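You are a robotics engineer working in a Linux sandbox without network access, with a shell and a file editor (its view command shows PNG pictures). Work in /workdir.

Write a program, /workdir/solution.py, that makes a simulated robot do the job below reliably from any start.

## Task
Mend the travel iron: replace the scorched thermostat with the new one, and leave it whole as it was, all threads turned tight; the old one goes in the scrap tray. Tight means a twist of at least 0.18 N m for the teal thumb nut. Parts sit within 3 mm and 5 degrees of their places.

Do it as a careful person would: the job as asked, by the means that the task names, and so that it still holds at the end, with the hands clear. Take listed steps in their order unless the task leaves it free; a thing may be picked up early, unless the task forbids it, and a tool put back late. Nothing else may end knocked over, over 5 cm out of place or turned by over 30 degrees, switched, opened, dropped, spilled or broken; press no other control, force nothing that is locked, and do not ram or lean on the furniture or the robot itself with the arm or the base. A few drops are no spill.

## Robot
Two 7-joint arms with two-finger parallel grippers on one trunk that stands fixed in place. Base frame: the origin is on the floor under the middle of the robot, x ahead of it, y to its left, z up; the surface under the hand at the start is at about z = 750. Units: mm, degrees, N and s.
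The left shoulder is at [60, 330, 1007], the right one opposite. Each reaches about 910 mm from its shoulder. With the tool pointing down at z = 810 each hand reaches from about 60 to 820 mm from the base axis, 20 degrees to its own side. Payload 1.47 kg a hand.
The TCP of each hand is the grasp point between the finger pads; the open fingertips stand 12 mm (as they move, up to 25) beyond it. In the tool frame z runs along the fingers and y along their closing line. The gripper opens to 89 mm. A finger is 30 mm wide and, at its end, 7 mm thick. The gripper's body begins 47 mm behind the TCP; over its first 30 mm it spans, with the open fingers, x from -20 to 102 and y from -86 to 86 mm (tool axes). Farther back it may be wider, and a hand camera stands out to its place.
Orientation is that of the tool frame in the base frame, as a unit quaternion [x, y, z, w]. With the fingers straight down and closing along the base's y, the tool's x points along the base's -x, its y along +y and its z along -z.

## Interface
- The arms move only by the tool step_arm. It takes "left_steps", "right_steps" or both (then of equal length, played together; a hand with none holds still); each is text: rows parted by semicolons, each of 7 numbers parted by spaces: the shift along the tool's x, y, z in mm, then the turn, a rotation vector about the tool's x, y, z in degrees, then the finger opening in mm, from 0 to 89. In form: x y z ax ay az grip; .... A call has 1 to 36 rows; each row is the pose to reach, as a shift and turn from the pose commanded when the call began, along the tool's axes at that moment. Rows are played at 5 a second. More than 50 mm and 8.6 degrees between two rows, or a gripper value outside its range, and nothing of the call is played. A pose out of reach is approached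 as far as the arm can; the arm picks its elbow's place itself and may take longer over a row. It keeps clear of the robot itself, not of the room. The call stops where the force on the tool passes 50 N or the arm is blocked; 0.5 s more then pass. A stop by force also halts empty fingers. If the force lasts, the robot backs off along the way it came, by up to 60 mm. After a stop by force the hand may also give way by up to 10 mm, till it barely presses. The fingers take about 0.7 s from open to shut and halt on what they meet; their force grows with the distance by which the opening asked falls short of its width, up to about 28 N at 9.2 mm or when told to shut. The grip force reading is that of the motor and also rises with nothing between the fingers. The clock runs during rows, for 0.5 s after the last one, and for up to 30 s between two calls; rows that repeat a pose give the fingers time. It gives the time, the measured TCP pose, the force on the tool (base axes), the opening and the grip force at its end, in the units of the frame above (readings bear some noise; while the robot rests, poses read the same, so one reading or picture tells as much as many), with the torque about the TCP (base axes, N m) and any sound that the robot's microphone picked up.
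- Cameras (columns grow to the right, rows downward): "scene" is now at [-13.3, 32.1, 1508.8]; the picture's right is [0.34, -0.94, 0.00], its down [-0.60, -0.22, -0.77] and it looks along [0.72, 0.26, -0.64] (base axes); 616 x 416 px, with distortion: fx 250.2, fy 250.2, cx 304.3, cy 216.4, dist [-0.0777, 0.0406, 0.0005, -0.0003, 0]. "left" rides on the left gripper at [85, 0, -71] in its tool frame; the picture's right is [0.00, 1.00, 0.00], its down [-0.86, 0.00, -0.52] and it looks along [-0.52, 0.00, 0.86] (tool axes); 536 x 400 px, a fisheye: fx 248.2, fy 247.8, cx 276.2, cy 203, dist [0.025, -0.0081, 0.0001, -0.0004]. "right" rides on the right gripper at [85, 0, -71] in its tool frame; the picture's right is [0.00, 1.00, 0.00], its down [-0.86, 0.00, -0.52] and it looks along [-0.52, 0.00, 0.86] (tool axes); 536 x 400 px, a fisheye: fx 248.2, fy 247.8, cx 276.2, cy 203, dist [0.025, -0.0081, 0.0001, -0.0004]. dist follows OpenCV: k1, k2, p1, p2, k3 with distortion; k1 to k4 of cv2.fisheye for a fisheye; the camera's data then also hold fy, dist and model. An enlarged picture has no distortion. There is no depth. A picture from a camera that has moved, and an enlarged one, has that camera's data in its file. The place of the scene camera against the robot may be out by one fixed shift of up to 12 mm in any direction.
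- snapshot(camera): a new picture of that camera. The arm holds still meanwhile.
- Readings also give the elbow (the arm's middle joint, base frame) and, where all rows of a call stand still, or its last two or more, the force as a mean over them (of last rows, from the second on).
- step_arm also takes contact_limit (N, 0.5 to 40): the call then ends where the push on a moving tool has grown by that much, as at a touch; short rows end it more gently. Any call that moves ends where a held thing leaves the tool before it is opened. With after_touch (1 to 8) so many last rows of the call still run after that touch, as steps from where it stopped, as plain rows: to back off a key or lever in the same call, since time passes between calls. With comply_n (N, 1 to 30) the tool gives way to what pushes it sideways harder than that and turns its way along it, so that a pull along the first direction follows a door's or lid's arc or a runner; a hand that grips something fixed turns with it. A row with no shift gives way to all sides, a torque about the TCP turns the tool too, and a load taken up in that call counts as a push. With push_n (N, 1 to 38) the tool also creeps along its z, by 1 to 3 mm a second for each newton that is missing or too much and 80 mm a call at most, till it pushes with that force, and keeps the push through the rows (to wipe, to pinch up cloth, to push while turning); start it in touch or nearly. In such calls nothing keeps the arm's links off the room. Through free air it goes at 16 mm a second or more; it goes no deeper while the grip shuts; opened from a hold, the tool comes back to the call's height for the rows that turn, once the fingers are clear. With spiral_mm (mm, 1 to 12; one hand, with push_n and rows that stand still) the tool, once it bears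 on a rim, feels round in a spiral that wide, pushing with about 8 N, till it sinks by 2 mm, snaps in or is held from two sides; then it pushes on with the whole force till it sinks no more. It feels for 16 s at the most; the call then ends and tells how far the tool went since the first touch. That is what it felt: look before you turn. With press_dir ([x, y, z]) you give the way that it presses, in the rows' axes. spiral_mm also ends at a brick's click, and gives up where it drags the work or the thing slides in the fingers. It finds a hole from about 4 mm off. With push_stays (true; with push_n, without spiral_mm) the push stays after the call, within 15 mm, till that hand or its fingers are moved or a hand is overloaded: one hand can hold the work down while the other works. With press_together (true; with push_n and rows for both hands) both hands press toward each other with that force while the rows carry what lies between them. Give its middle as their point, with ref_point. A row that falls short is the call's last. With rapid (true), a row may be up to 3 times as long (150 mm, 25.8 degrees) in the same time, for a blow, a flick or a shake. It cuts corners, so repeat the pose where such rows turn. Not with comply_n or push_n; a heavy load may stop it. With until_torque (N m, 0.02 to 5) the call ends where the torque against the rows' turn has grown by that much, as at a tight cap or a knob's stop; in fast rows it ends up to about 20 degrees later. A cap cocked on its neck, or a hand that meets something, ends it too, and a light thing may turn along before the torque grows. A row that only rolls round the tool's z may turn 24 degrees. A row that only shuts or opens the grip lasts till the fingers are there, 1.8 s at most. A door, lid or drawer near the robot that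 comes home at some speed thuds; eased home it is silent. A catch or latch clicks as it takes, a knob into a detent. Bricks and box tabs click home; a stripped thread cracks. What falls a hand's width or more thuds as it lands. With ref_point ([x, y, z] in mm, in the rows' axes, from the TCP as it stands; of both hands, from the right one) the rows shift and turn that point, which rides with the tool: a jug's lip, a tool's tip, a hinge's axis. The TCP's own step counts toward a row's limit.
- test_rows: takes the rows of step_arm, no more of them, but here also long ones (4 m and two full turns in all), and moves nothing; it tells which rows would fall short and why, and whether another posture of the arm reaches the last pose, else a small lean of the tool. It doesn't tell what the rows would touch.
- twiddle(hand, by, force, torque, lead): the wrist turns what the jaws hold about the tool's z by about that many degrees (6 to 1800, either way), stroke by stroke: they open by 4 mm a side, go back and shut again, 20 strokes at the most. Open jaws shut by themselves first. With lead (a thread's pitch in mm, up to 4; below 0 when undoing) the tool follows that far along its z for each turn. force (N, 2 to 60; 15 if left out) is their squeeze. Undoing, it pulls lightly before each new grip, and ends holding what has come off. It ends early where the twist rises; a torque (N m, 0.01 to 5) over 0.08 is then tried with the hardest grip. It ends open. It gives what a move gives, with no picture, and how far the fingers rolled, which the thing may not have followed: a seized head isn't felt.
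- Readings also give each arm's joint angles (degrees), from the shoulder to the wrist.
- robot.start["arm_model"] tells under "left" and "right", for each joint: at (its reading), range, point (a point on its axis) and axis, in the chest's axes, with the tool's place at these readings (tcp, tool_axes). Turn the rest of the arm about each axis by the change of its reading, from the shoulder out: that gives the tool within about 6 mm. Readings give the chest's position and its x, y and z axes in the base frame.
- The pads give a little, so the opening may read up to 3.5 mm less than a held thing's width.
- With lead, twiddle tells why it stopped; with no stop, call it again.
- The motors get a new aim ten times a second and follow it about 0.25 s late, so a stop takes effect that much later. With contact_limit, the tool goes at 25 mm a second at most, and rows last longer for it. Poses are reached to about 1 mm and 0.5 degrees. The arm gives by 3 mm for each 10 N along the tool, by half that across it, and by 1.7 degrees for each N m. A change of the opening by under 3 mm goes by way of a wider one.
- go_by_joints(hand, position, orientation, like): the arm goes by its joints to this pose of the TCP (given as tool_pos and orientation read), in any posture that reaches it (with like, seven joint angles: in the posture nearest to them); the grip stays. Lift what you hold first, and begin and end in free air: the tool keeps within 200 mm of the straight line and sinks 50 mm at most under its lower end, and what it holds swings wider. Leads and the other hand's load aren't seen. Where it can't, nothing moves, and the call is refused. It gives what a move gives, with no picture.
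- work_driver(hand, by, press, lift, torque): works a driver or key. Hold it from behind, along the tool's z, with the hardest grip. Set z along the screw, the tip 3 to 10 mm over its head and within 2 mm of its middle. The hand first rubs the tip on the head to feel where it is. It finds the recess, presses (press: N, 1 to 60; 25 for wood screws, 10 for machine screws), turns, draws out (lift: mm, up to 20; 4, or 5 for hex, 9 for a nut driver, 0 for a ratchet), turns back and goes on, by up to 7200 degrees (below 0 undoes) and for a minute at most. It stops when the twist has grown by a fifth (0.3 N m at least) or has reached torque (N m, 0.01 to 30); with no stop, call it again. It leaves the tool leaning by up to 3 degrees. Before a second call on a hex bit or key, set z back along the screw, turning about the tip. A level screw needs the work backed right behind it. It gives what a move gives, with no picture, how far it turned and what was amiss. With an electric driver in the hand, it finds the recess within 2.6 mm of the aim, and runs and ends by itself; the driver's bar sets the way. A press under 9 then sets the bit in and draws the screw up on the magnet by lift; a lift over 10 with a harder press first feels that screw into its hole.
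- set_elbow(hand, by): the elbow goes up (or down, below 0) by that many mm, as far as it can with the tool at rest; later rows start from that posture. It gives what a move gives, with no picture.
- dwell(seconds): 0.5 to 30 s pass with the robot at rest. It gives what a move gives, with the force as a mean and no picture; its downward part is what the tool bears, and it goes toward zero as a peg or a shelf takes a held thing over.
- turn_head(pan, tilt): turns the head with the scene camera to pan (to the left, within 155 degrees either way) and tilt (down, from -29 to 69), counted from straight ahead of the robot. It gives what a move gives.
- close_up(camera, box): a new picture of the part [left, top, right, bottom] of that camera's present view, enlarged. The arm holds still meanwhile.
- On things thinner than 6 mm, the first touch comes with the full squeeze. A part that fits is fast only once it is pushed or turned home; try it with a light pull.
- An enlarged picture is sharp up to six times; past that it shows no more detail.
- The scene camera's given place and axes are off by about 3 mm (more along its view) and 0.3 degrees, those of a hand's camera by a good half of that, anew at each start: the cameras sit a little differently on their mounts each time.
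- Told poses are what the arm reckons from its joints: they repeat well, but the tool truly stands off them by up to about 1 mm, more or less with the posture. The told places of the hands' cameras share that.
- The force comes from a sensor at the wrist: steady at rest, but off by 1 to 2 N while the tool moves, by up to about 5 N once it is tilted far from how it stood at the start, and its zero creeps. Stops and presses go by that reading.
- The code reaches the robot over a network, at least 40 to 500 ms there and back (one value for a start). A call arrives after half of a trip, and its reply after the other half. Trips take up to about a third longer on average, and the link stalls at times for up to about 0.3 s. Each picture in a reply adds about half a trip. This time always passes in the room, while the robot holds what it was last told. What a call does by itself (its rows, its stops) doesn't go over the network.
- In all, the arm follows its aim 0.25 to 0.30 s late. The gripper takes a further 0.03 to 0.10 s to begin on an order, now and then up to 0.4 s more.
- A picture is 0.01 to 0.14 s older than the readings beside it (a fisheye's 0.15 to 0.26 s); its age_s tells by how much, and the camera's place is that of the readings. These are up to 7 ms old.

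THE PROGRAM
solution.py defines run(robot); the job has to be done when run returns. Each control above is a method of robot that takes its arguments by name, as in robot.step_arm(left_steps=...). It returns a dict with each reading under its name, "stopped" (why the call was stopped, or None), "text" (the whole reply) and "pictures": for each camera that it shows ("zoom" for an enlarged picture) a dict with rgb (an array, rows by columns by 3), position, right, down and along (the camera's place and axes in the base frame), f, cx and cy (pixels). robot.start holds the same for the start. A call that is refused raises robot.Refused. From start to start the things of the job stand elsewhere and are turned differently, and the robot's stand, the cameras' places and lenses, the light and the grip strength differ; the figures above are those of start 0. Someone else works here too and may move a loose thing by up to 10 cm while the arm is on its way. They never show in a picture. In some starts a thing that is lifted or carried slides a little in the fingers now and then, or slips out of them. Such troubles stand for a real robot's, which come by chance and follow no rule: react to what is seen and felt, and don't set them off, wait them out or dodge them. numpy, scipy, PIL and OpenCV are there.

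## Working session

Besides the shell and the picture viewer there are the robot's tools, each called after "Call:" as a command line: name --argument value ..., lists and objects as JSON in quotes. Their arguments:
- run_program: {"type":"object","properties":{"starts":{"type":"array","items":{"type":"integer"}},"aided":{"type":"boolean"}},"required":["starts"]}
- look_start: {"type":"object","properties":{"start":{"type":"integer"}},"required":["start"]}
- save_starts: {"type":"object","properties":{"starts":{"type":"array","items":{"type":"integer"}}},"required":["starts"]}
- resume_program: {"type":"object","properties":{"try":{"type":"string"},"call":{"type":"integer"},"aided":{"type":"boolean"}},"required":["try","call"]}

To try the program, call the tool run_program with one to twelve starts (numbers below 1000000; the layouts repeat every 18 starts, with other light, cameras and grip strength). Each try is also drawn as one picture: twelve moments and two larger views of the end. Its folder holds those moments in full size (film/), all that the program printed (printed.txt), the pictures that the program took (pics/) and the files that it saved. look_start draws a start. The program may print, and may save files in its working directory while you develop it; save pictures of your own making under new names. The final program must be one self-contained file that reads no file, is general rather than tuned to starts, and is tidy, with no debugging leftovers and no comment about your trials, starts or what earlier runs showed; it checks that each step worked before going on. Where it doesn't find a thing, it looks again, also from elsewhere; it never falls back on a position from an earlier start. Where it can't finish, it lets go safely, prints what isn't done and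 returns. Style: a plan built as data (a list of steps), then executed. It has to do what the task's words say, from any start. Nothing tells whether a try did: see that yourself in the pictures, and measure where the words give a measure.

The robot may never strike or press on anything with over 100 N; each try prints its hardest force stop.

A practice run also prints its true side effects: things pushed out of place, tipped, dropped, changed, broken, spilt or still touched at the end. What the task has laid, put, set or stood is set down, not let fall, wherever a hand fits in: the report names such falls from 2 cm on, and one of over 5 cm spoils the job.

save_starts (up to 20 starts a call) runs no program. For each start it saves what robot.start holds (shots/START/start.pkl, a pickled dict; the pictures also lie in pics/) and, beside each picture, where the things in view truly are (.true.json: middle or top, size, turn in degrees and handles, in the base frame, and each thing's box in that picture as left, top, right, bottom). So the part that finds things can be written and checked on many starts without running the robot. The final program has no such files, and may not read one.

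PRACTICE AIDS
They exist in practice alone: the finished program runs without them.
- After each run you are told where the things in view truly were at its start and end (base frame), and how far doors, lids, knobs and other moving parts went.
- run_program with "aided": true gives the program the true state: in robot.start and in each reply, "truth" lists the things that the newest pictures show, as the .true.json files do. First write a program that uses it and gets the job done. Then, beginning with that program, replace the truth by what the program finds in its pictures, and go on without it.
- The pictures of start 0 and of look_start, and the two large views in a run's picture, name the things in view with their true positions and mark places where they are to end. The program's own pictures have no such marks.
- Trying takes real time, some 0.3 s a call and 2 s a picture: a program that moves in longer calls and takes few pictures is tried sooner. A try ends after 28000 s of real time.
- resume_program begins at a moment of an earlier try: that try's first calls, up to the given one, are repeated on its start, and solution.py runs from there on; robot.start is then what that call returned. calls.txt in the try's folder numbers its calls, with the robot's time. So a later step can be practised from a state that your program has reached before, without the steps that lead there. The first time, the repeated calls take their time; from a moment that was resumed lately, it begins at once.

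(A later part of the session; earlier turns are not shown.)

Call:
run_program --starts '[51,30,53,36,37,38,39,40,41,42,43,62]' --aided true

```text
start 51: the program ran to its end; ended at 40 s after 30 calls; force stops 0; side effects: none; picture: runs/021_start51/film.png
truly, at the start (base frame, mm): new thermostat middle [543.0, -115.0, 770.0], turned -48.0 degrees; teal iron skirt middle [543.0, 52.0, 780.0], turned -90.0 degrees; grey heat wheel middle [543.0, 30.0, 805.0], turned -90.0 degrees; blue water tank middle [543.0, 93.0, 814.0], turned -90.0 degrees; white iron handle middle [543.0, 33.0, 828.0], turned -90.0 degrees; teal thumb nut middle [543.0, 82.0, 867.0], turned -90.0 degrees; scrap tray top [663.0, -200.0, 754.0], turned -90.0 degrees; scrap tray middle [663.0, -200.0, 762.0], turned -90.0 degrees; iron soleplate middle [543.0, 52.0, 813.0], turned -90.0 degrees
truly, at the end (base frame, mm): new thermostat middle [543.0, -115.0, 770.0], turned -48.0 degrees; teal iron skirt middle [543.0, 52.0, 780.0], turned -90.0 degrees; grey heat wheel middle [543.0, 30.0, 805.0], turned -90.0 degrees; blue water tank middle [543.0, 93.0, 814.0], turned -90.0 degrees; white iron handle middle [543.0, 33.0, 828.0], turned -90.0 degrees; teal thumb nut middle [543.0, 82.0, 867.0], turned -90.0 degrees; scrap tray top [663.0, -200.0, 754.0], turned -90.0 degrees; iron soleplate middle [543.0, 52.0, 813.0], turned -90.0 degrees; leaflet middle [801.0, 134.0, 883.0], turned -78.0 degrees; scrap tray middle [663.0, -200.0, 762.0], turned -90.0 degrees
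, *parts)
  File "solution.py", line 1607, in perform
    return step(self, *parts)
  File "solution.py", line 1787, in go
    step(job, *a)
  File "solution.py", line 1629, in survey
    self.call_in(self.arms[0])
  File "solution.py", line 1019, in call_in
    self.calibrate(arm)
  File "solution.py", line 1754, in wrapped
    t = _time.process_time(); r = fn(self, *a, **k); after(self, r, _time.process_time() - t, *a); return r
  File "solution.py", line 1075, in calibrate
    arm.mount, stand, sole = self.reconcile(fingers, views)
  File "solution.py", line 1117, in reconcile
    x, fitting = align(sights, sigma, 3, guess)
TypeError: align() takes 3 positional arguments but 4 were given

start 30: the program ran to its end; ended at 50 s after 31 calls; force stops 0; side effects: none; picture: runs/021_start30/film.png
truly, at the start (base frame, mm): new thermostat middle [655.0, -86.0, 770.0], turned 107.0 degrees; teal iron skirt middle [643.0, 102.0, 780.0], turned -90.0 degrees; grey heat wheel middle [643.0, 80.0, 805.0], turned -90.0 degrees; blue water tank middle [643.0, 143.0, 814.0], turned -90.0 degrees; white iron handle middle [643.0, 83.0, 828.0], turned -90.0 degrees; teal thumb nut middle [643.0, 132.0, 867.0], turned -90.0 degrees; scrap tray top [578.0, -189.0, 754.0], turned -129.0 degrees; scrap tray middle [578.0, -189.0, 762.0], turned -129.0 degrees; iron soleplate middle [643.0, 102.0, 813.0], turned -90.0 degrees
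truly, at the end (base frame, mm): new thermostat middle [655.0, -86.0, 770.0], turned 107.0 degrees; teal iron skirt middle [643.0, 102.0, 780.0], turned -90.0 degrees; grey heat wheel middle [643.0, 80.0, 805.0], turned -90.0 degrees; blue water tank middle [643.0, 143.0, 814.0], turned -90.0 degrees; white iron handle middle [643.0, 83.0, 828.0], turned -90.0 degrees; teal thumb nut middle [643.0, 132.0, 867.0], turned -90.0 degrees; scrap tray top [578.0, -189.0, 754.0], turned -129.0 degrees; iron soleplate middle [643.0, 102.0, 813.0], turned -90.0 degrees; leaflet middle [851.0, 91.0, 883.0], turned -81.0 degrees; scrap tray middle [578.0, -189.0, 762.0], turned -129.0 degrees
, *parts)
  File "solution.py", line 1607, in perform
    return step(self, *parts)
  File "solution.py", line 1787, in go
    step(job, *a)
  File "solution.py", line 1629, in survey
    self.call_in(self.arms[0])
  File "solution.py", line 1019, in call_in
    self.calibrate(arm)
  File "solution.py", line 1754, in wrapped
    t = _time.process_time(); r = fn(self, *a, **k); after(self, r, _time.process_time() - t, *a); return r
  File "solution.py", line 1075, in calibrate
    arm.mount, stand, sole = self.reconcile(fingers, views)
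  File "solution.py", line 1117, in reconcile
    x, fitting = align(sights, sigma, 3, guess)
TypeError: align() takes 3 positional arguments but 4 were given

start 53: the program ran to its end; ended at 42 s after 31 calls; force stops 0; side effects: none; picture: runs/021_start53/film.png
truly, at the start (base frame, mm): new thermostat middle [655.0, 124.0, 770.0], turned 55.0 degrees; teal iron skirt middle [543.0, 102.0, 780.0], turned -90.0 degrees; grey heat wheel middle [543.0, 80.0, 805.0], turned -90.0 degrees; blue water tank middle [543.0, 143.0, 814.0], turned -90.0 degrees; white iron handle middle [543.0, 83.0, 828.0], turned -90.0 degrees; teal thumb nut middle [543.0, 132.0, 867.0], turned -90.0 degrees; scrap tray top [430.0, -183.0, 754.0], turned 139.0 degrees; scrap tray middle [430.0, -183.0, 762.0], turned 139.0 degrees; iron soleplate middle [543.0, 102.0, 813.0], turned -90.0 degrees
truly, at the end (base frame, mm): new thermostat middle [655.0, 124.0, 770.0], turned 55.0 degrees; teal iron skirt middle [543.0, 102.0, 780.0], turned -90.0 degrees; grey heat wheel middle [543.0, 80.0, 805.0], turned -90.0 degrees; blue water tank middle [543.0, 143.0, 814.0], turned -90.0 degrees; white iron handle middle [543.0, 83.0, 828.0], turned -90.0 degrees; teal thumb nut middle [543.0, 132.0, 867.0], turned -90.0 degrees; scrap tray top [430.0, -183.0, 754.0], turned 139.0 degrees; iron soleplate middle [543.0, 102.0, 813.0], turned -90.0 degrees; leaflet middle [793.0, -30.0, 883.0], turned -88.0 degrees; scrap tray middle [430.0, -183.0, 762.0], turned 139.0 degrees
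, *parts)
  File "solution.py", line 1607, in perform
    return step(self, *parts)
  File "solution.py", line 1787, in go
    step(job, *a)
  File "solution.py", line 1629, in survey
    self.call_in(self.arms[0])
  File "solution.py", line 1019, in call_in
    self.calibrate(arm)
  File "solution.py", line 1754, in wrapped
    t = _time.process_time(); r = fn(self, *a, **k); after(self, r, _time.process_time() - t, *a); return r
  File "solution.py", line 1075, in calibrate
    arm.mount, stand, sole = self.reconcile(fingers, views)
  File "solution.py", line 1117, in reconcile
    x, fitting = align(sights, sigma, 3, guess)
TypeError: align() takes 3 positional arguments but 4 were given

start 36: the program ran to its end; ended at 48 s after 31 calls; force stops 0; side effects: none; picture: runs/021_start36/film.png
truly, at the start (base frame, mm): new thermostat middle [461.0, -129.0, 770.0], turned 174.0 degrees; teal iron skirt middle [643.0, 152.0, 780.0], turned -90.0 degrees; grey heat wheel middle [643.0, 130.0, 805.0], turned -90.0 degrees; blue water tank middle [643.0, 193.0, 814.0], turned -90.0 degrees; white iron handle middle [643.0, 133.0, 828.0], turned -90.0 degrees; teal thumb nut middle [643.0, 182.0, 867.0], turned -90.0 degrees; scrap tray top [562.0, -122.0, 754.0], turned -2.0 degrees; scrap tray middle [562.0, -122.0, 762.0], turned -2.0 degrees
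truly, at the end (base frame, mm): new thermostat middle [461.0, -129.0, 770.0], turned 174.0 degrees; teal iron skirt middle [643.0, 152.0, 780.0], turned -90.0 degrees; grey heat wheel middle [643.0, 130.0, 805.0], turned -90.0 degrees; blue water tank middle [643.0, 193.0, 814.0], turned -90.0 degrees; white iron handle middle [643.0, 133.0, 828.0], turned -90.0 degrees; teal thumb nut middle [643.0, 182.0, 867.0], turned -90.0 degrees; scrap tray top [562.0, -122.0, 754.0], turned -2.0 degrees; iron soleplate middle [643.0, 152.0, 813.0], turned -90.0 degrees; leaflet middle [934.0, 28.0, 883.0], turned -81.0 degrees; scrap tray middle [562.0, -122.0, 762.0], turned -2.0 degrees
, *parts)
  File "solution.py", line 1607, in perform
    return step(self, *parts)
  File "solution.py", line 1787, in go
    step(job, *a)
  File "solution.py", line 1629, in survey
    self.call_in(self.arms[0])
  File "solution.py", line 1019, in call_in
    self.calibrate(arm)
  File "solution.py", line 1754, in wrapped
    t = _time.process_time(); r = fn(self, *a, **k); after(self, r, _time.process_time() - t, *a); return r
  File "solution.py", line 1075, in calibrate
    arm.mount, stand, sole = self.reconcile(fingers, views)
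  File "solution.py", line 1117, in reconcile
    x, fitting = align(sights, sigma, 3, guess)
TypeError: align() takes 3 positional arguments but 4 were given

start 37: the program ran to its end; ended at 43 s after 32 calls; force stops 0; side effects: none; picture: runs/021_start37/film.png
truly, at the start (base frame, mm): new thermostat middle [583.0, 72.0, 770.0], turned 122.0 degrees; teal iron skirt middle [743.0, 202.0, 780.0], turned -90.0 degrees; grey heat wheel middle [743.0, 180.0, 805.0], turned -90.0 degrees; blue water tank middle [743.0, 243.0, 814.0], turned -90.0 degrees; white iron handle middle [743.0, 183.0, 828.0], turned -90.0 degrees; teal thumb nut middle [743.0, 232.0, 867.0], turned -90.0 degrees; scrap tray top [768.0, -19.0, 754.0], turned 123.0 degrees
truly, at the end (base frame, mm): new thermostat middle [583.0, 72.0, 770.0], turned 122.0 degrees; teal iron skirt middle [743.0, 202.0, 780.0], turned -90.0 degrees; grey heat wheel middle [743.0, 180.0, 805.0], turned -90.0 degrees; blue water tank middle [743.0, 243.0, 814.0], turned -90.0 degrees; white iron handle middle [743.0, 183.0, 828.0], turned -90.0 degrees; teal thumb nut middle [743.0, 232.0, 867.0], turned -90.0 degrees; scrap tray top [768.0, -19.0, 754.0], turned 123.0 degrees; iron soleplate middle [743.0, 202.0, 813.0], turned -90.0 degrees; leaflet middle [976.0, 276.0, 883.0], turned -91.0 degrees; scrap tray middle [768.0, -19.0, 762.0], turned 123.0 degrees
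, *parts)
  File "solution.py", line 1607, in perform
    return step(self, *parts)
  File "solution.py", line 1787, in go
    step(job, *a)
  File "solution.py", line 1629, in survey
    self.call_in(self.arms[0])
  File "solution.py", line 1019, in call_in
    self.calibrate(arm)
  File "solution.py", line 1754, in wrapped
    t = _time.process_time(); r = fn(self, *a, **k); after(self, r, _time.process_time() - t, *a); return r
  File "solution.py", line 1075, in calibrate
    arm.mount, stand, sole = self.reconcile(fingers, views)
  File "solution.py", line 1117, in reconcile
    x, fitting = align(sights, sigma, 3, guess)
TypeError: align() takes 3 positional arguments but 4 were given

start 38: the program ran to its end; ended at 52 s after 32 calls; force stops 0; side effects: none; picture: runs/021_start38/film.png
truly, at the start (base frame, mm): new thermostat middle [591.0, -13.0, 770.0], turned 118.0 degrees; teal iron skirt middle [693.0, 202.0, 780.0], turned -90.0 degrees; grey heat wheel middle [693.0, 180.0, 805.0], turned -90.0 degrees; blue water tank middle [693.0, 243.0, 814.0], turned -90.0 degrees; white iron handle middle [693.0, 183.0, 828.0], turned -90.0 degrees; teal thumb nut middle [693.0, 232.0, 867.0], turned -90.0 degrees; scrap tray top [714.0, 13.0, 754.0], turned -158.0 degrees
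truly, at the end (base frame, mm): new thermostat middle [591.0, -13.0, 770.0], turned 118.0 degrees; teal iron skirt middle [693.0, 202.0, 780.0], turned -90.0 degrees; grey heat wheel middle [693.0, 180.0, 805.0], turned -90.0 degrees; blue water tank middle [693.0, 243.0, 814.0], turned -90.0 degrees; white iron handle middle [693.0, 183.0, 828.0], turned -90.0 degrees; teal thumb nut middle [693.0, 232.0, 867.0], turned -90.0 degrees; scrap tray top [714.0, 13.0, 754.0], turned -158.0 degrees; iron soleplate middle [693.0, 202.0, 813.0], turned -90.0 degrees; leaflet middle [930.0, 298.0, 883.0], turned -98.0 degrees; scrap tray middle [714.0, 13.0, 762.0], turned -158.0 degrees
, *parts)
  File "solution.py", line 1607, in perform
    return step(self, *parts)
  File "solution.py", line 1787, in go
    step(job, *a)
  File "solution.py", line 1629, in survey
    self.call_in(self.arms[0])
  File "solution.py", line 1019, in call_in
    self.calibrate(arm)
  File "solution.py", line 1754, in wrapped
    t = _time.process_time(); r = fn(self, *a, **k); after(self, r, _time.process_time() - t, *a); return r
  File "solution.py", line 1075, in calibrate
    arm.mount, stand, sole = self.reconcile(fingers, views)
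  File "solution.py", line 1117, in reconcile
    x, fitting = align(sights, sigma, 3, guess)
TypeError: align() takes 3 positional arguments but 4 were given

start 39: the program ran to its end; ended at 42 s after 31 calls; force stops 0; side effects: none; picture: runs/021_start39/film.png
truly, at the start (base frame, mm): new thermostat middle [657.0, -37.0, 770.0], turned 79.0 degrees; teal iron skirt middle [643.0, 152.0, 780.0], turned -90.0 degrees; grey heat wheel middle [643.0, 130.0, 805.0], turned -90.0 degrees; blue water tank middle [643.0, 193.0, 814.0], turned -90.0 degrees; white iron handle middle [643.0, 133.0, 828.0], turned -90.0 degrees; teal thumb nut middle [643.0, 182.0, 867.0], turned -90.0 degrees; scrap tray top [763.0, -100.0, 754.0], turned -90.0 degrees
truly, at the end (base frame, mm): new thermostat middle [657.0, -37.0, 770.0], turned 79.0 degrees; teal iron skirt middle [643.0, 152.0, 780.0], turned -90.0 degrees; grey heat wheel middle [643.0, 130.0, 805.0], turned -90.0 degrees; blue water tank middle [643.0, 193.0, 814.0], turned -90.0 degrees; white iron handle middle [643.0, 133.0, 828.0], turned -90.0 degrees; teal thumb nut middle [643.0, 182.0, 867.0], turned -90.0 degrees; scrap tray top [763.0, -100.0, 754.0], turned -90.0 degrees; iron soleplate middle [643.0, 152.0, 813.0], turned -90.0 degrees; leaflet middle [914.0, 206.0, 883.0], turned -101.0 degrees; scrap tray middle [763.0, -100.0, 762.0], turned -90.0 degrees
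, *parts)
  File "solution.py", line 1607, in perform
    return step(self, *parts)
  File "solution.py", line 1787, in go
    step(job, *a)
  File "solution.py", line 1629, in survey
    self.call_in(self.arms[0])
  File "solution.py", line 1019, in call_in
    self.calibrate(arm)
  File "solution.py", line 1754, in wrapped
    t = _time.process_time(); r = fn(self, *a, **k); after(self, r, _time.process_time() - t, *a); return r
  File "solution.py", line 1075, in calibrate
    arm.mount, stand, sole = self.reconcile(fingers, views)
  File "solution.py", line 1117, in reconcile
    x, fitting = align(sights, sigma, 3, guess)
TypeError: align() takes 3 positional arguments but 4 were given

start 40: the program ran to its end; ended at 43 s after 31 calls; force stops 0; side effects: none; picture: runs/021_start40/film.png
truly, at the start (base frame, mm): new thermostat middle [698.0, -103.0, 770.0], turned -28.0 degrees; teal iron skirt middle [693.0, 152.0, 780.0], turned -90.0 degrees; grey heat wheel middle [693.0, 130.0, 805.0], turned -90.0 degrees; blue water tank middle [693.0, 193.0, 814.0], turned -90.0 degrees; white iron handle middle [693.0, 133.0, 828.0], turned -90.0 degrees; teal thumb nut middle [693.0, 182.0, 867.0], turned -90.0 degrees; scrap tray top [586.0, -123.0, 754.0], turned -120.0 degrees; scrap tray middle [586.0, -123.0, 762.0], turned -120.0 degrees; iron soleplate middle [693.0, 152.0, 813.0], turned -90.0 degrees
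truly, at the end (base frame, mm): new thermostat middle [698.0, -103.0, 770.0], turned -28.0 degrees; teal iron skirt middle [693.0, 152.0, 780.0], turned -90.0 degrees; grey heat wheel middle [693.0, 130.0, 805.0], turned -90.0 degrees; blue water tank middle [693.0, 193.0, 814.0], turned -90.0 degrees; white iron handle middle [693.0, 133.0, 828.0], turned -90.0 degrees; teal thumb nut middle [693.0, 182.0, 867.0], turned -90.0 degrees; scrap tray top [586.0, -123.0, 754.0], turned -120.0 degrees; iron soleplate middle [693.0, 152.0, 813.0], turned -90.0 degrees; leaflet middle [950.0, 66.0, 883.0], turned -70.0 degrees; scrap tray middle [586.0, -123.0, 762.0], turned -120.0 degrees
, *parts)
  File "solution.py", line 1607, in perform
    return step(self, *parts)
  File "solution.py", line 1787, in go
    step(job, *a)
  File "solution.py", line 1629, in survey
    self.call_in(self.arms[0])
  File "solution.py", line 1019, in call_in
    self.calibrate(arm)
  File "solution.py", line 1754, in wrapped
    t = _time.process_time(); r = fn(self, *a, **k); after(self, r, _time.process_time() - t, *a); return r
  File "solution.py", line 1075, in calibrate
    arm.mount, stand, sole = self.reconcile(fingers, views)
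  File "solution.py", line 1117, in reconcile
    x, fitting = align(sights, sigma, 3, guess)
TypeError: align() takes 3 positional arguments but 4 were given

start 41: the program ran to its end; ended at 47 s after 31 calls; force stops 0; side effects: none; picture: runs/021_start41/film.png
truly, at the start (base frame, mm): new thermostat middle [426.0, 11.0, 770.0], turned 41.0 degrees; teal iron skirt middle [593.0, 202.0, 780.0], turned -90.0 degrees; grey heat wheel middle [593.0, 180.0, 805.0], turned -90.0 degrees; blue water tank middle [593.0, 243.0, 814.0], turned -90.0 degrees; white iron handle middle [593.0, 183.0, 828.0], turned -90.0 degrees; teal thumb nut middle [593.0, 232.0, 867.0], turned -90.0 degrees; scrap tray top [529.0, -90.0, 754.0], turned 99.0 degrees; scrap tray middle [529.0, -90.0, 762.0], turned 99.0 degrees; iron soleplate middle [593.0, 202.0, 813.0], turned -90.0 degrees
truly, at the end (base frame, mm): new thermostat middle [426.0, 11.0, 770.0], turned 41.0 degrees; teal iron skirt middle [593.0, 202.0, 780.0], turned -90.0 degrees; grey heat wheel middle [593.0, 180.0, 805.0], turned -90.0 degrees; blue water tank middle [593.0, 243.0, 814.0], turned -90.0 degrees; white iron handle middle [593.0, 183.0, 828.0], turned -90.0 degrees; teal thumb nut middle [593.0, 232.0, 867.0], turned -90.0 degrees; scrap tray top [529.0, -90.0, 754.0], turned 99.0 degrees; iron soleplate middle [593.0, 202.0, 813.0], turned -90.0 degrees; leaflet middle [865.0, 182.0, 883.0], turned -89.0 degrees; scrap tray middle [529.0, -90.0, 762.0], turned 99.0 degrees
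, *parts)
  File "solution.py", line 1607, in perform
    return step(self, *parts)
  File "solution.py", line 1787, in go
    step(job, *a)
  File "solution.py", line 1629, in survey
    self.call_in(self.arms[0])
  File "solution.py", line 1019, in call_in
    self.calibrate(arm)
  File "solution.py", line 1754, in wrapped
    t = _time.process_time(); r = fn(self, *a, **k); after(self, r, _time.process_time() - t, *a); return r
  File "solution.py", line 1075, in calibrate
    arm.mount, stand, sole = self.reconcile(fingers, views)
  File "solution.py", line 1117, in reconcile
    x, fitting = align(sights, sigma, 3, guess)
TypeError: align() takes 3 positional arguments but 4 were given

start 42: the program ran to its end; ended at 42 s after 31 calls; force stops 0; side effects: none; picture: runs/021_start42/film.png
truly, at the start (base frame, mm): new thermostat middle [624.0, -52.0, 770.0], turned 168.0 degrees; teal iron skirt middle [643.0, 102.0, 780.0], turned -90.0 degrees; grey heat wheel middle [643.0, 80.0, 805.0], turned -90.0 degrees; blue water tank middle [643.0, 143.0, 814.0], turned -90.0 degrees; white iron handle middle [643.0, 83.0, 828.0], turned -90.0 degrees; teal thumb nut middle [643.0, 132.0, 867.0], turned -90.0 degrees; scrap tray top [650.0, -153.0, 754.0], turned 93.0 degrees; scrap tray middle [650.0, -153.0, 762.0], turned 93.0 degrees
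truly, at the end (base frame, mm): new thermostat middle [624.0, -52.0, 770.0], turned 168.0 degrees; teal iron skirt middle [643.0, 102.0, 780.0], turned -90.0 degrees; grey heat wheel middle [643.0, 80.0, 805.0], turned -90.0 degrees; blue water tank middle [643.0, 143.0, 814.0], turned -90.0 degrees; white iron handle middle [643.0, 83.0, 828.0], turned -90.0 degrees; teal thumb nut middle [643.0, 132.0, 867.0], turned -90.0 degrees; scrap tray top [650.0, -153.0, 754.0], turned 93.0 degrees; iron soleplate middle [643.0, 102.0, 813.0], turned -90.0 degrees; leaflet middle [854.0, 5.0, 883.0], turned -85.0 degrees; scrap tray middle [650.0, -153.0, 762.0], turned 93.0 degrees
, *parts)
  File "solution.py", line 1607, in perform
    return step(self, *parts)
  File "solution.py", line 1787, in go
    step(job, *a)
  File "solution.py", line 1629, in survey
    self.call_in(self.arms[0])
  File "solution.py", line 1019, in call_in
    self.calibrate(arm)
  File "solution.py", line 1754, in wrapped
    t = _time.process_time(); r = fn(self, *a, **k); after(self, r, _time.process_time() - t, *a); return r
  File "solution.py", line 1075, in calibrate
    arm.mount, stand, sole = self.reconcile(fingers, views)
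  File "solution.py", line 1117, in reconcile
    x, fitting = align(sights, sigma, 3, guess)
TypeError: align() takes 3 positional arguments but 4 were given

start 43: the program ran to its end; ended at 48 s after 30 calls; force stops 0; side effects: none; picture: runs/021_start43/film.png
truly, at the start (base frame, mm): new thermostat middle [618.0, 34.0, 770.0], turned -56.0 degrees; teal iron skirt middle [593.0, 202.0, 780.0], turned -90.0 degrees; grey heat wheel middle [593.0, 180.0, 805.0], turned -90.0 degrees; blue water tank middle [593.0, 243.0, 814.0], turned -90.0 degrees; white iron handle middle [593.0, 183.0, 828.0], turned -90.0 degrees; teal thumb nut middle [593.0, 232.0, 867.0], turned -90.0 degrees; scrap tray top [713.0, -50.0, 754.0], turned -90.0 degrees; iron soleplate middle [593.0, 202.0, 813.0], turned -90.0 degrees
truly, at the end (base frame, mm): new thermostat middle [618.0, 34.0, 770.0], turned -56.0 degrees; teal iron skirt middle [593.0, 202.0, 780.0], turned -90.0 degrees; grey heat wheel middle [593.0, 180.0, 805.0], turned -90.0 degrees; blue water tank middle [593.0, 243.0, 814.0], turned -90.0 degrees; white iron handle middle [593.0, 183.0, 828.0], turned -90.0 degrees; teal thumb nut middle [593.0, 232.0, 867.0], turned -90.0 degrees; scrap tray top [713.0, -50.0, 754.0], turned -90.0 degrees; iron soleplate middle [593.0, 202.0, 813.0], turned -90.0 degrees; scrap tray middle [713.0, -50.0, 762.0], turned -90.0 degrees; leaflet middle [926.0, 119.0, 883.0], turned -74.0 degrees
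, *parts)
  File "solution.py", line 1607, in perform
    return step(self, *parts)
  File "solution.py", line 1787, in go
    step(job, *a)
  File "solution.py", line 1629, in survey
    self.call_in(self.arms[0])
  File "solution.py", line 1019, in call_in
    self.calibrate(arm)
  File "solution.py", line 1754, in wrapped
    t = _time.process_time(); r = fn(self, *a, **k); after(self, r, _time.process_time() - t, *a); return r
  File "solution.py", line 1075, in calibrate
    arm.mount, stand, sole = self.reconcile(fingers, views)
  File "solution.py", line 1117, in reconcile
    x, fitting = align(sights, sigma, 3, guess)
TypeError: align() takes 3 positional arguments but 4 were given

start 62: the program ran to its end; ended at 48 s after 32 calls; force stops 0; side effects: none; picture: runs/021_start62/film.png
truly, at the start (base frame, mm): new thermostat middle [665.0, -35.0, 770.0], turned 41.0 degrees; teal iron skirt middle [693.0, 152.0, 780.0], turned -90.0 degrees; grey heat wheel middle [693.0, 130.0, 805.0], turned -90.0 degrees; blue water tank middle [693.0, 193.0, 814.0], turned -90.0 degrees; white iron handle middle [693.0, 133.0, 828.0], turned -90.0 degrees; teal thumb nut middle [693.0, 182.0, 867.0], turned -90.0 degrees; scrap tray top [813.0, -100.0, 754.0], turned -90.0 degrees; iron soleplate middle [693.0, 152.0, 813.0], turned -90.0 degrees
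truly, at the end (base frame, mm): new thermostat middle [665.0, -35.0, 770.0], turned 41.0 degrees; teal iron skirt middle [693.0, 152.0, 780.0], turned -90.0 degrees; grey heat wheel middle [693.0, 130.0, 805.0], turned -90.0 degrees; blue water tank middle [693.0, 193.0, 814.0], turned -90.0 degrees; white iron handle middle [693.0, 133.0, 828.0], turned -90.0 degrees; teal thumb nut middle [693.0, 182.0, 867.0], turned -90.0 degrees; scrap tray top [813.0, -100.0, 754.0], turned -90.0 degrees; iron soleplate middle [693.0, 152.0, 813.0], turned -90.0 degrees; leaflet middle [893.0, 192.0, 883.0], turned -81.0 degrees; scrap tray middle [813.0, -100.0, 762.0], turned -90.0 degrees
, *parts)
  File "solution.py", line 1607, in perform
    return step(self, *parts)
  File "solution.py", line 1787, in go
    step(job, *a)
  File "solution.py", line 1629, in survey
    self.call_in(self.arms[0])
  File "solution.py", line 1019, in call_in
    self.calibrate(arm)
  File "solution.py", line 1754, in wrapped
    t = _time.process_time(); r = fn(self, *a, **k); after(self, r, _time.process_time() - t, *a); return r
  File "solution.py", line 1075, in calibrate
    arm.mount, stand, sole = self.reconcile(fingers, views)
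  File "solution.py", line 1117, in reconcile
    x, fitting = align(sights, sigma, 3, guess)
TypeError: align() takes 3 positional arguments but 4 were given
```

```bash
cd /workdir && ls && cat dev/trace.py && wc -l src/*
```

```text
build.py
dev
pics
runs
shots
solution.py
src
start0


# ================================================================ development tracing (not in the final program)
import pickle as _pk, sys as _sys, time as _time, traceback as _tb
from PIL import Image as _Im
np.set_printoptions(precision=2, suppress=True, linewidth=220)
_S = dict(n=0, clock=0, truth={}, log=None, job=None)
def _log(*a):
    print('[%d %.0f]' % (_S['n'], _S['clock']), *a, file=_S['log'], flush=True)
def _who(k=2):
    f, out = _sys._getframe(k), []
    while f and len(out) < 4:
        if not f.f_code.co_name.startswith(('_', '<')) and f.f_code.co_name not in ('play', 'wrapped', 'call'): out.append(f.f_code.co_name)
        f = f.f_back
    return '<'.join(out)
class _Spy:
    def __init__(s, r): s.r = r; s.start = r.start; s.Refused = r.Refused
    def __getattr__(s, name):
        def call(**kw):
            try: rep = getattr(s.r, name)(**kw)
            except Exception as e:
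                _log('REFUSED', name, kw, e); raise
            _S['n'] += 1; _S['clock'] = rep.get('clock', _S['clock'])
            if rep.get('pictures'): _S['truth'] = {t['name']: t for t in rep.get('truth') or [] if 'centre' in t}
            h = kw.get('hand') or ('left' if 'left_steps' in kw else 'right' if 'right_steps' in kw else None)
            if h and h + '_tool_pos' in rep:
                R = Rotation.from_quat(rep[h + '_orientation']).as_matrix()
                extra = [l[:230] for l in rep['text'].split('\n') if not l.startswith(('left', 'right', 'chest', 'head', 'clock')) and 'changed by as much' not in l]
                _log(' ', _who(), h[0], rep[h + '_tool_pos'], 'yaw %.1f lean %.1f' % (heading(-R[:, 0]), angle(R[:, 2], -UP)), 'F', rep[h + '_wrist_force'], 'M', rep[h + '_moment'], 'w', rep[h + '_width'], 'g', rep[h + '_grasp_force'],
                     'J', np.round(rep[h + '_joint angles']).astype(int).tolist(), {k: v for k, v in kw.items() if k not in ('hand', 'left_steps', 'right_steps', 'position', 'orientation', 'like')} or '', 'STOP' if rep['stopped'] else '', extra or '')
            else: _log(' ', _who(), name, kw)
            return rep
        return call
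_THINGS = [PLATE, TRAY, SOLE, OLD, NEW, SKIRT, WHEEL, TANK, HANDLE, NUT]
def _draw(view, items, name):
    im = view.rgb.copy()
    for shape, seen in items:
        for u, v in view.contour(shape, seen)[1].round().astype(int): im[v, u] = (255, 0, 0); im[v, u + 1] = (255, 255, 0)
    _Im.fromarray(im[::-1, ::-1] if im.shape[0] == im.shape[1] else im).save(name + '.jpg', quality=88)
_view_init = View.__init__
def _view(self, picture, camera):
    _view_init(self, picture, camera); self.n = _S['n']; self.truth = _S['truth']; j = _S['job']; self.rgb = picture['rgb']; self.best = {}
    _pk.dump(dict(picture, rgb=cv2.imencode('.png', picture['rgb'])[1], camera=camera, truth=_S['truth'], who=_who(), table=j.table, poses={t.name: p for t, p in j.poses.items()}, stack=[t.name for t in j.stack], wood=j.head.wood,
                  arms={a.name: dict(pose=a.pose, width=a.width, load=a.load and a.load.name, hold=a.hold, mount=a.mount, wood=a.camera.wood) for a in j.arms}), open('v%04d.pkl' % self.n, 'wb'))
View.__init__ = _view
_best_fit = best_fit
def best_fit(views, thing, guesses, *a, **k):
    t0 = _time.process_time(); found, q = _best_fit(views, thing, guesses, *a, **k); shape = thing.shape
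    name, mid = thing.name.split()[-1], apply(found, shape.middle if thing.name != 'iron' else SOLE.shape.middle)
    near = [t for v in views for n, t in v.truth.items() if n.split()[-1] == name.replace('iron', 'soleplate')]
    t = min(near, key=lambda t: norm(mid - t['centre']), default=None)
    _log('FIT', _who(), name, 'q %.2f' % q, 'tint %.2f' % np.mean([v.tint(thing, found) for v in views]), 'n %d/%d' % (len(guesses), len(views)), 'mid', mid, 'yaw %.1f tilt %.1f' % (heading(found[:3, 0]), angle(found[:3, 2], UP)),
         'moved', six_of(inv(guesses[0] @ shift(*shape.middle)) @ found @ shift(*shape.middle)), 'ERR %s yaw %s tilt %s' % (mid - t['centre'], t['yaw'], t['tilt']) if t else '')
    for v in views:
        if q > v.best.get(name, -9):
            v.best[name] = q; _draw(v, [(shape, inv(v.camera) @ found)], 'f%04d_%s' % (v.n, name))
    return found, q
_align = align
def align(sights, sigma, span):
    x, q = _align(sights, sigma, span)
    if len(x) > 6: _log('ALIGN q %.2f' % q)
    return x, q
def _wrap(cls, name, after):
    fn = getattr(cls, name)
    def wrapped(self, *a, **k):
        t = _time.process_time(); r = fn(self, *a, **k); after(self, r, _time.process_time() - t, *a); return r
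    setattr(cls, name, wrapped)
_wrap(Lookout, 'calibrate', lambda s, r, t, arm: _log('CAL', arm.name, 'bias', arm.bias[:3, 3], (arm.mount - MOUNT)[:3, 3], six_of(inv(MOUNT) @ arm.mount)[3:], 'plate', six_of(s.poses[PLATE]), 'sole', six_of(s.poses[SOLE]), 'cpu %.1f' % t))
_wrap(Lookout, 'chart', lambda s, r, t, *a: _log('CHART', [c.corners[:4, :2].round().tolist() for c, _ in s.clutter]))
_wrap(Lookout, 'examine', lambda s, r, t, thing, point: _log('EXAMINE', thing.name, point, 'q %.2f' % r[1], r[0] is not None and six_of(r[0]), 'cpu %.1f' % t))
_wrap(Bench, 'way', lambda s, r, t, arm, *a: arm.load and a[1] == 20 and _log('WAY', arm.load.name, [p[:3, 3].round().astype(int).tolist() for p in r[::max(len(r) // 5, 1)] + r[-1:]], 'spare %.0f' % min(map(arm.spare_reach, r)), 'cpu %.1f' % t))
_wrap(Job, 'route', lambda s, r, t, part, *a: _log('ROUTE', part.name, r[0].name, 'grip', six_of(r[1].pose @ DOWNWARD), 'to', six_of(r[2]), r[3], 'cpu %.1f' % t))
_wrap(Job, 'hover', lambda s, r, t, *a: _log('HOVER off', six_of(inv(a[1]) @ a[0].pose @ a[0].hold), 'hold', six_of(DOWNWARD @ a[0].hold)))
_wrap(Job, 'lower', lambda s, r, t, *a: _log('LOWER', a[0].load.name, r, 'off', six_of(inv(a[1]) @ a[0].pose @ a[0].hold), 'F', a[0].force))
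_minit = Mishap.__init__
def _mishap(self, *a): _minit(self, *a); _log('MISHAP', a)
Mishap.__init__ = _mishap
def _state(j):
    return dict(poses={t.name: p for t, p in j.poses.items()}, stack=[t.name for t in j.stack], clutter=[(c.corners, p) for c, p in j.clutter], woods=[(c.wood, c.wood_seen) for c in [j.head] + [a.camera for a in j.arms]],
                plain={k: v for k, v in vars(j).items() if k not in ('robot', 'arms', 'poses', 'stack', 'clutter', 'tried', 'head')},
                arms=[dict(mount=a.mount, calibrated=a.calibrated, aim=a.aim, opening=a.opening, hold=a.hold, load=a.load and a.load.name) for a in j.arms])
def _restore(j, s):
    T = {t.name: t for t in _THINGS}
    vars(j).update(s['plain']); j.poses = {T[n]: p for n, p in s['poses'].items()}; j.stack = [T[n] for n in s['stack']]; j.clutter = [(Shape([c], spacing=20.), p) for c, p in s['clutter']]
    for c, w in zip([j.head] + [a.camera for a in j.arms], s['woods']): c.wood, c.wood_seen = w
    for a, d in zip(j.arms, s['arms']): vars(a).update(d); a.load = T.get(d['load'])
_run, _RESUME, _STEPS = run, None, slice(None)
def run(robot):
    _S['log'] = open('log.txt', 'w')
    def traced(k, text, step):
        def go(job, *a):
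            if _S['job'] is None:
                _S['job'] = job
                if _RESUME:
                    import base64, zlib; st = _pk.loads(zlib.decompress(base64.b64decode(_RESUME))); _restore(job, st); _S['n'] = st['n']
            _log('STEP', k, text)
            if _S.get('k') != k: _pk.dump(dict(_state(job), n=_S['n']), open('state%02d.pkl' % k, 'wb'))
            _S['k'] = k
            step(job, *a)
        return go
    PLAN[:] = [(text, traced(k, text, step), *a) for k, (text, step, *a) in enumerate(PLAN)][_STEPS]
    try: _run(_Spy(robot))
    except Exception: print('\n'.join(l for l in _tb.format_exc().split('\n') if '~' not in l and '^' not in l)[-700:])
  228 src/a_geom.py
  200 src/b_shapes.py
  261 src/c_vision.py
  163 src/d_arm.py
  413 src/e_bench.py
  423 src/f_job.py
 1688 total
```

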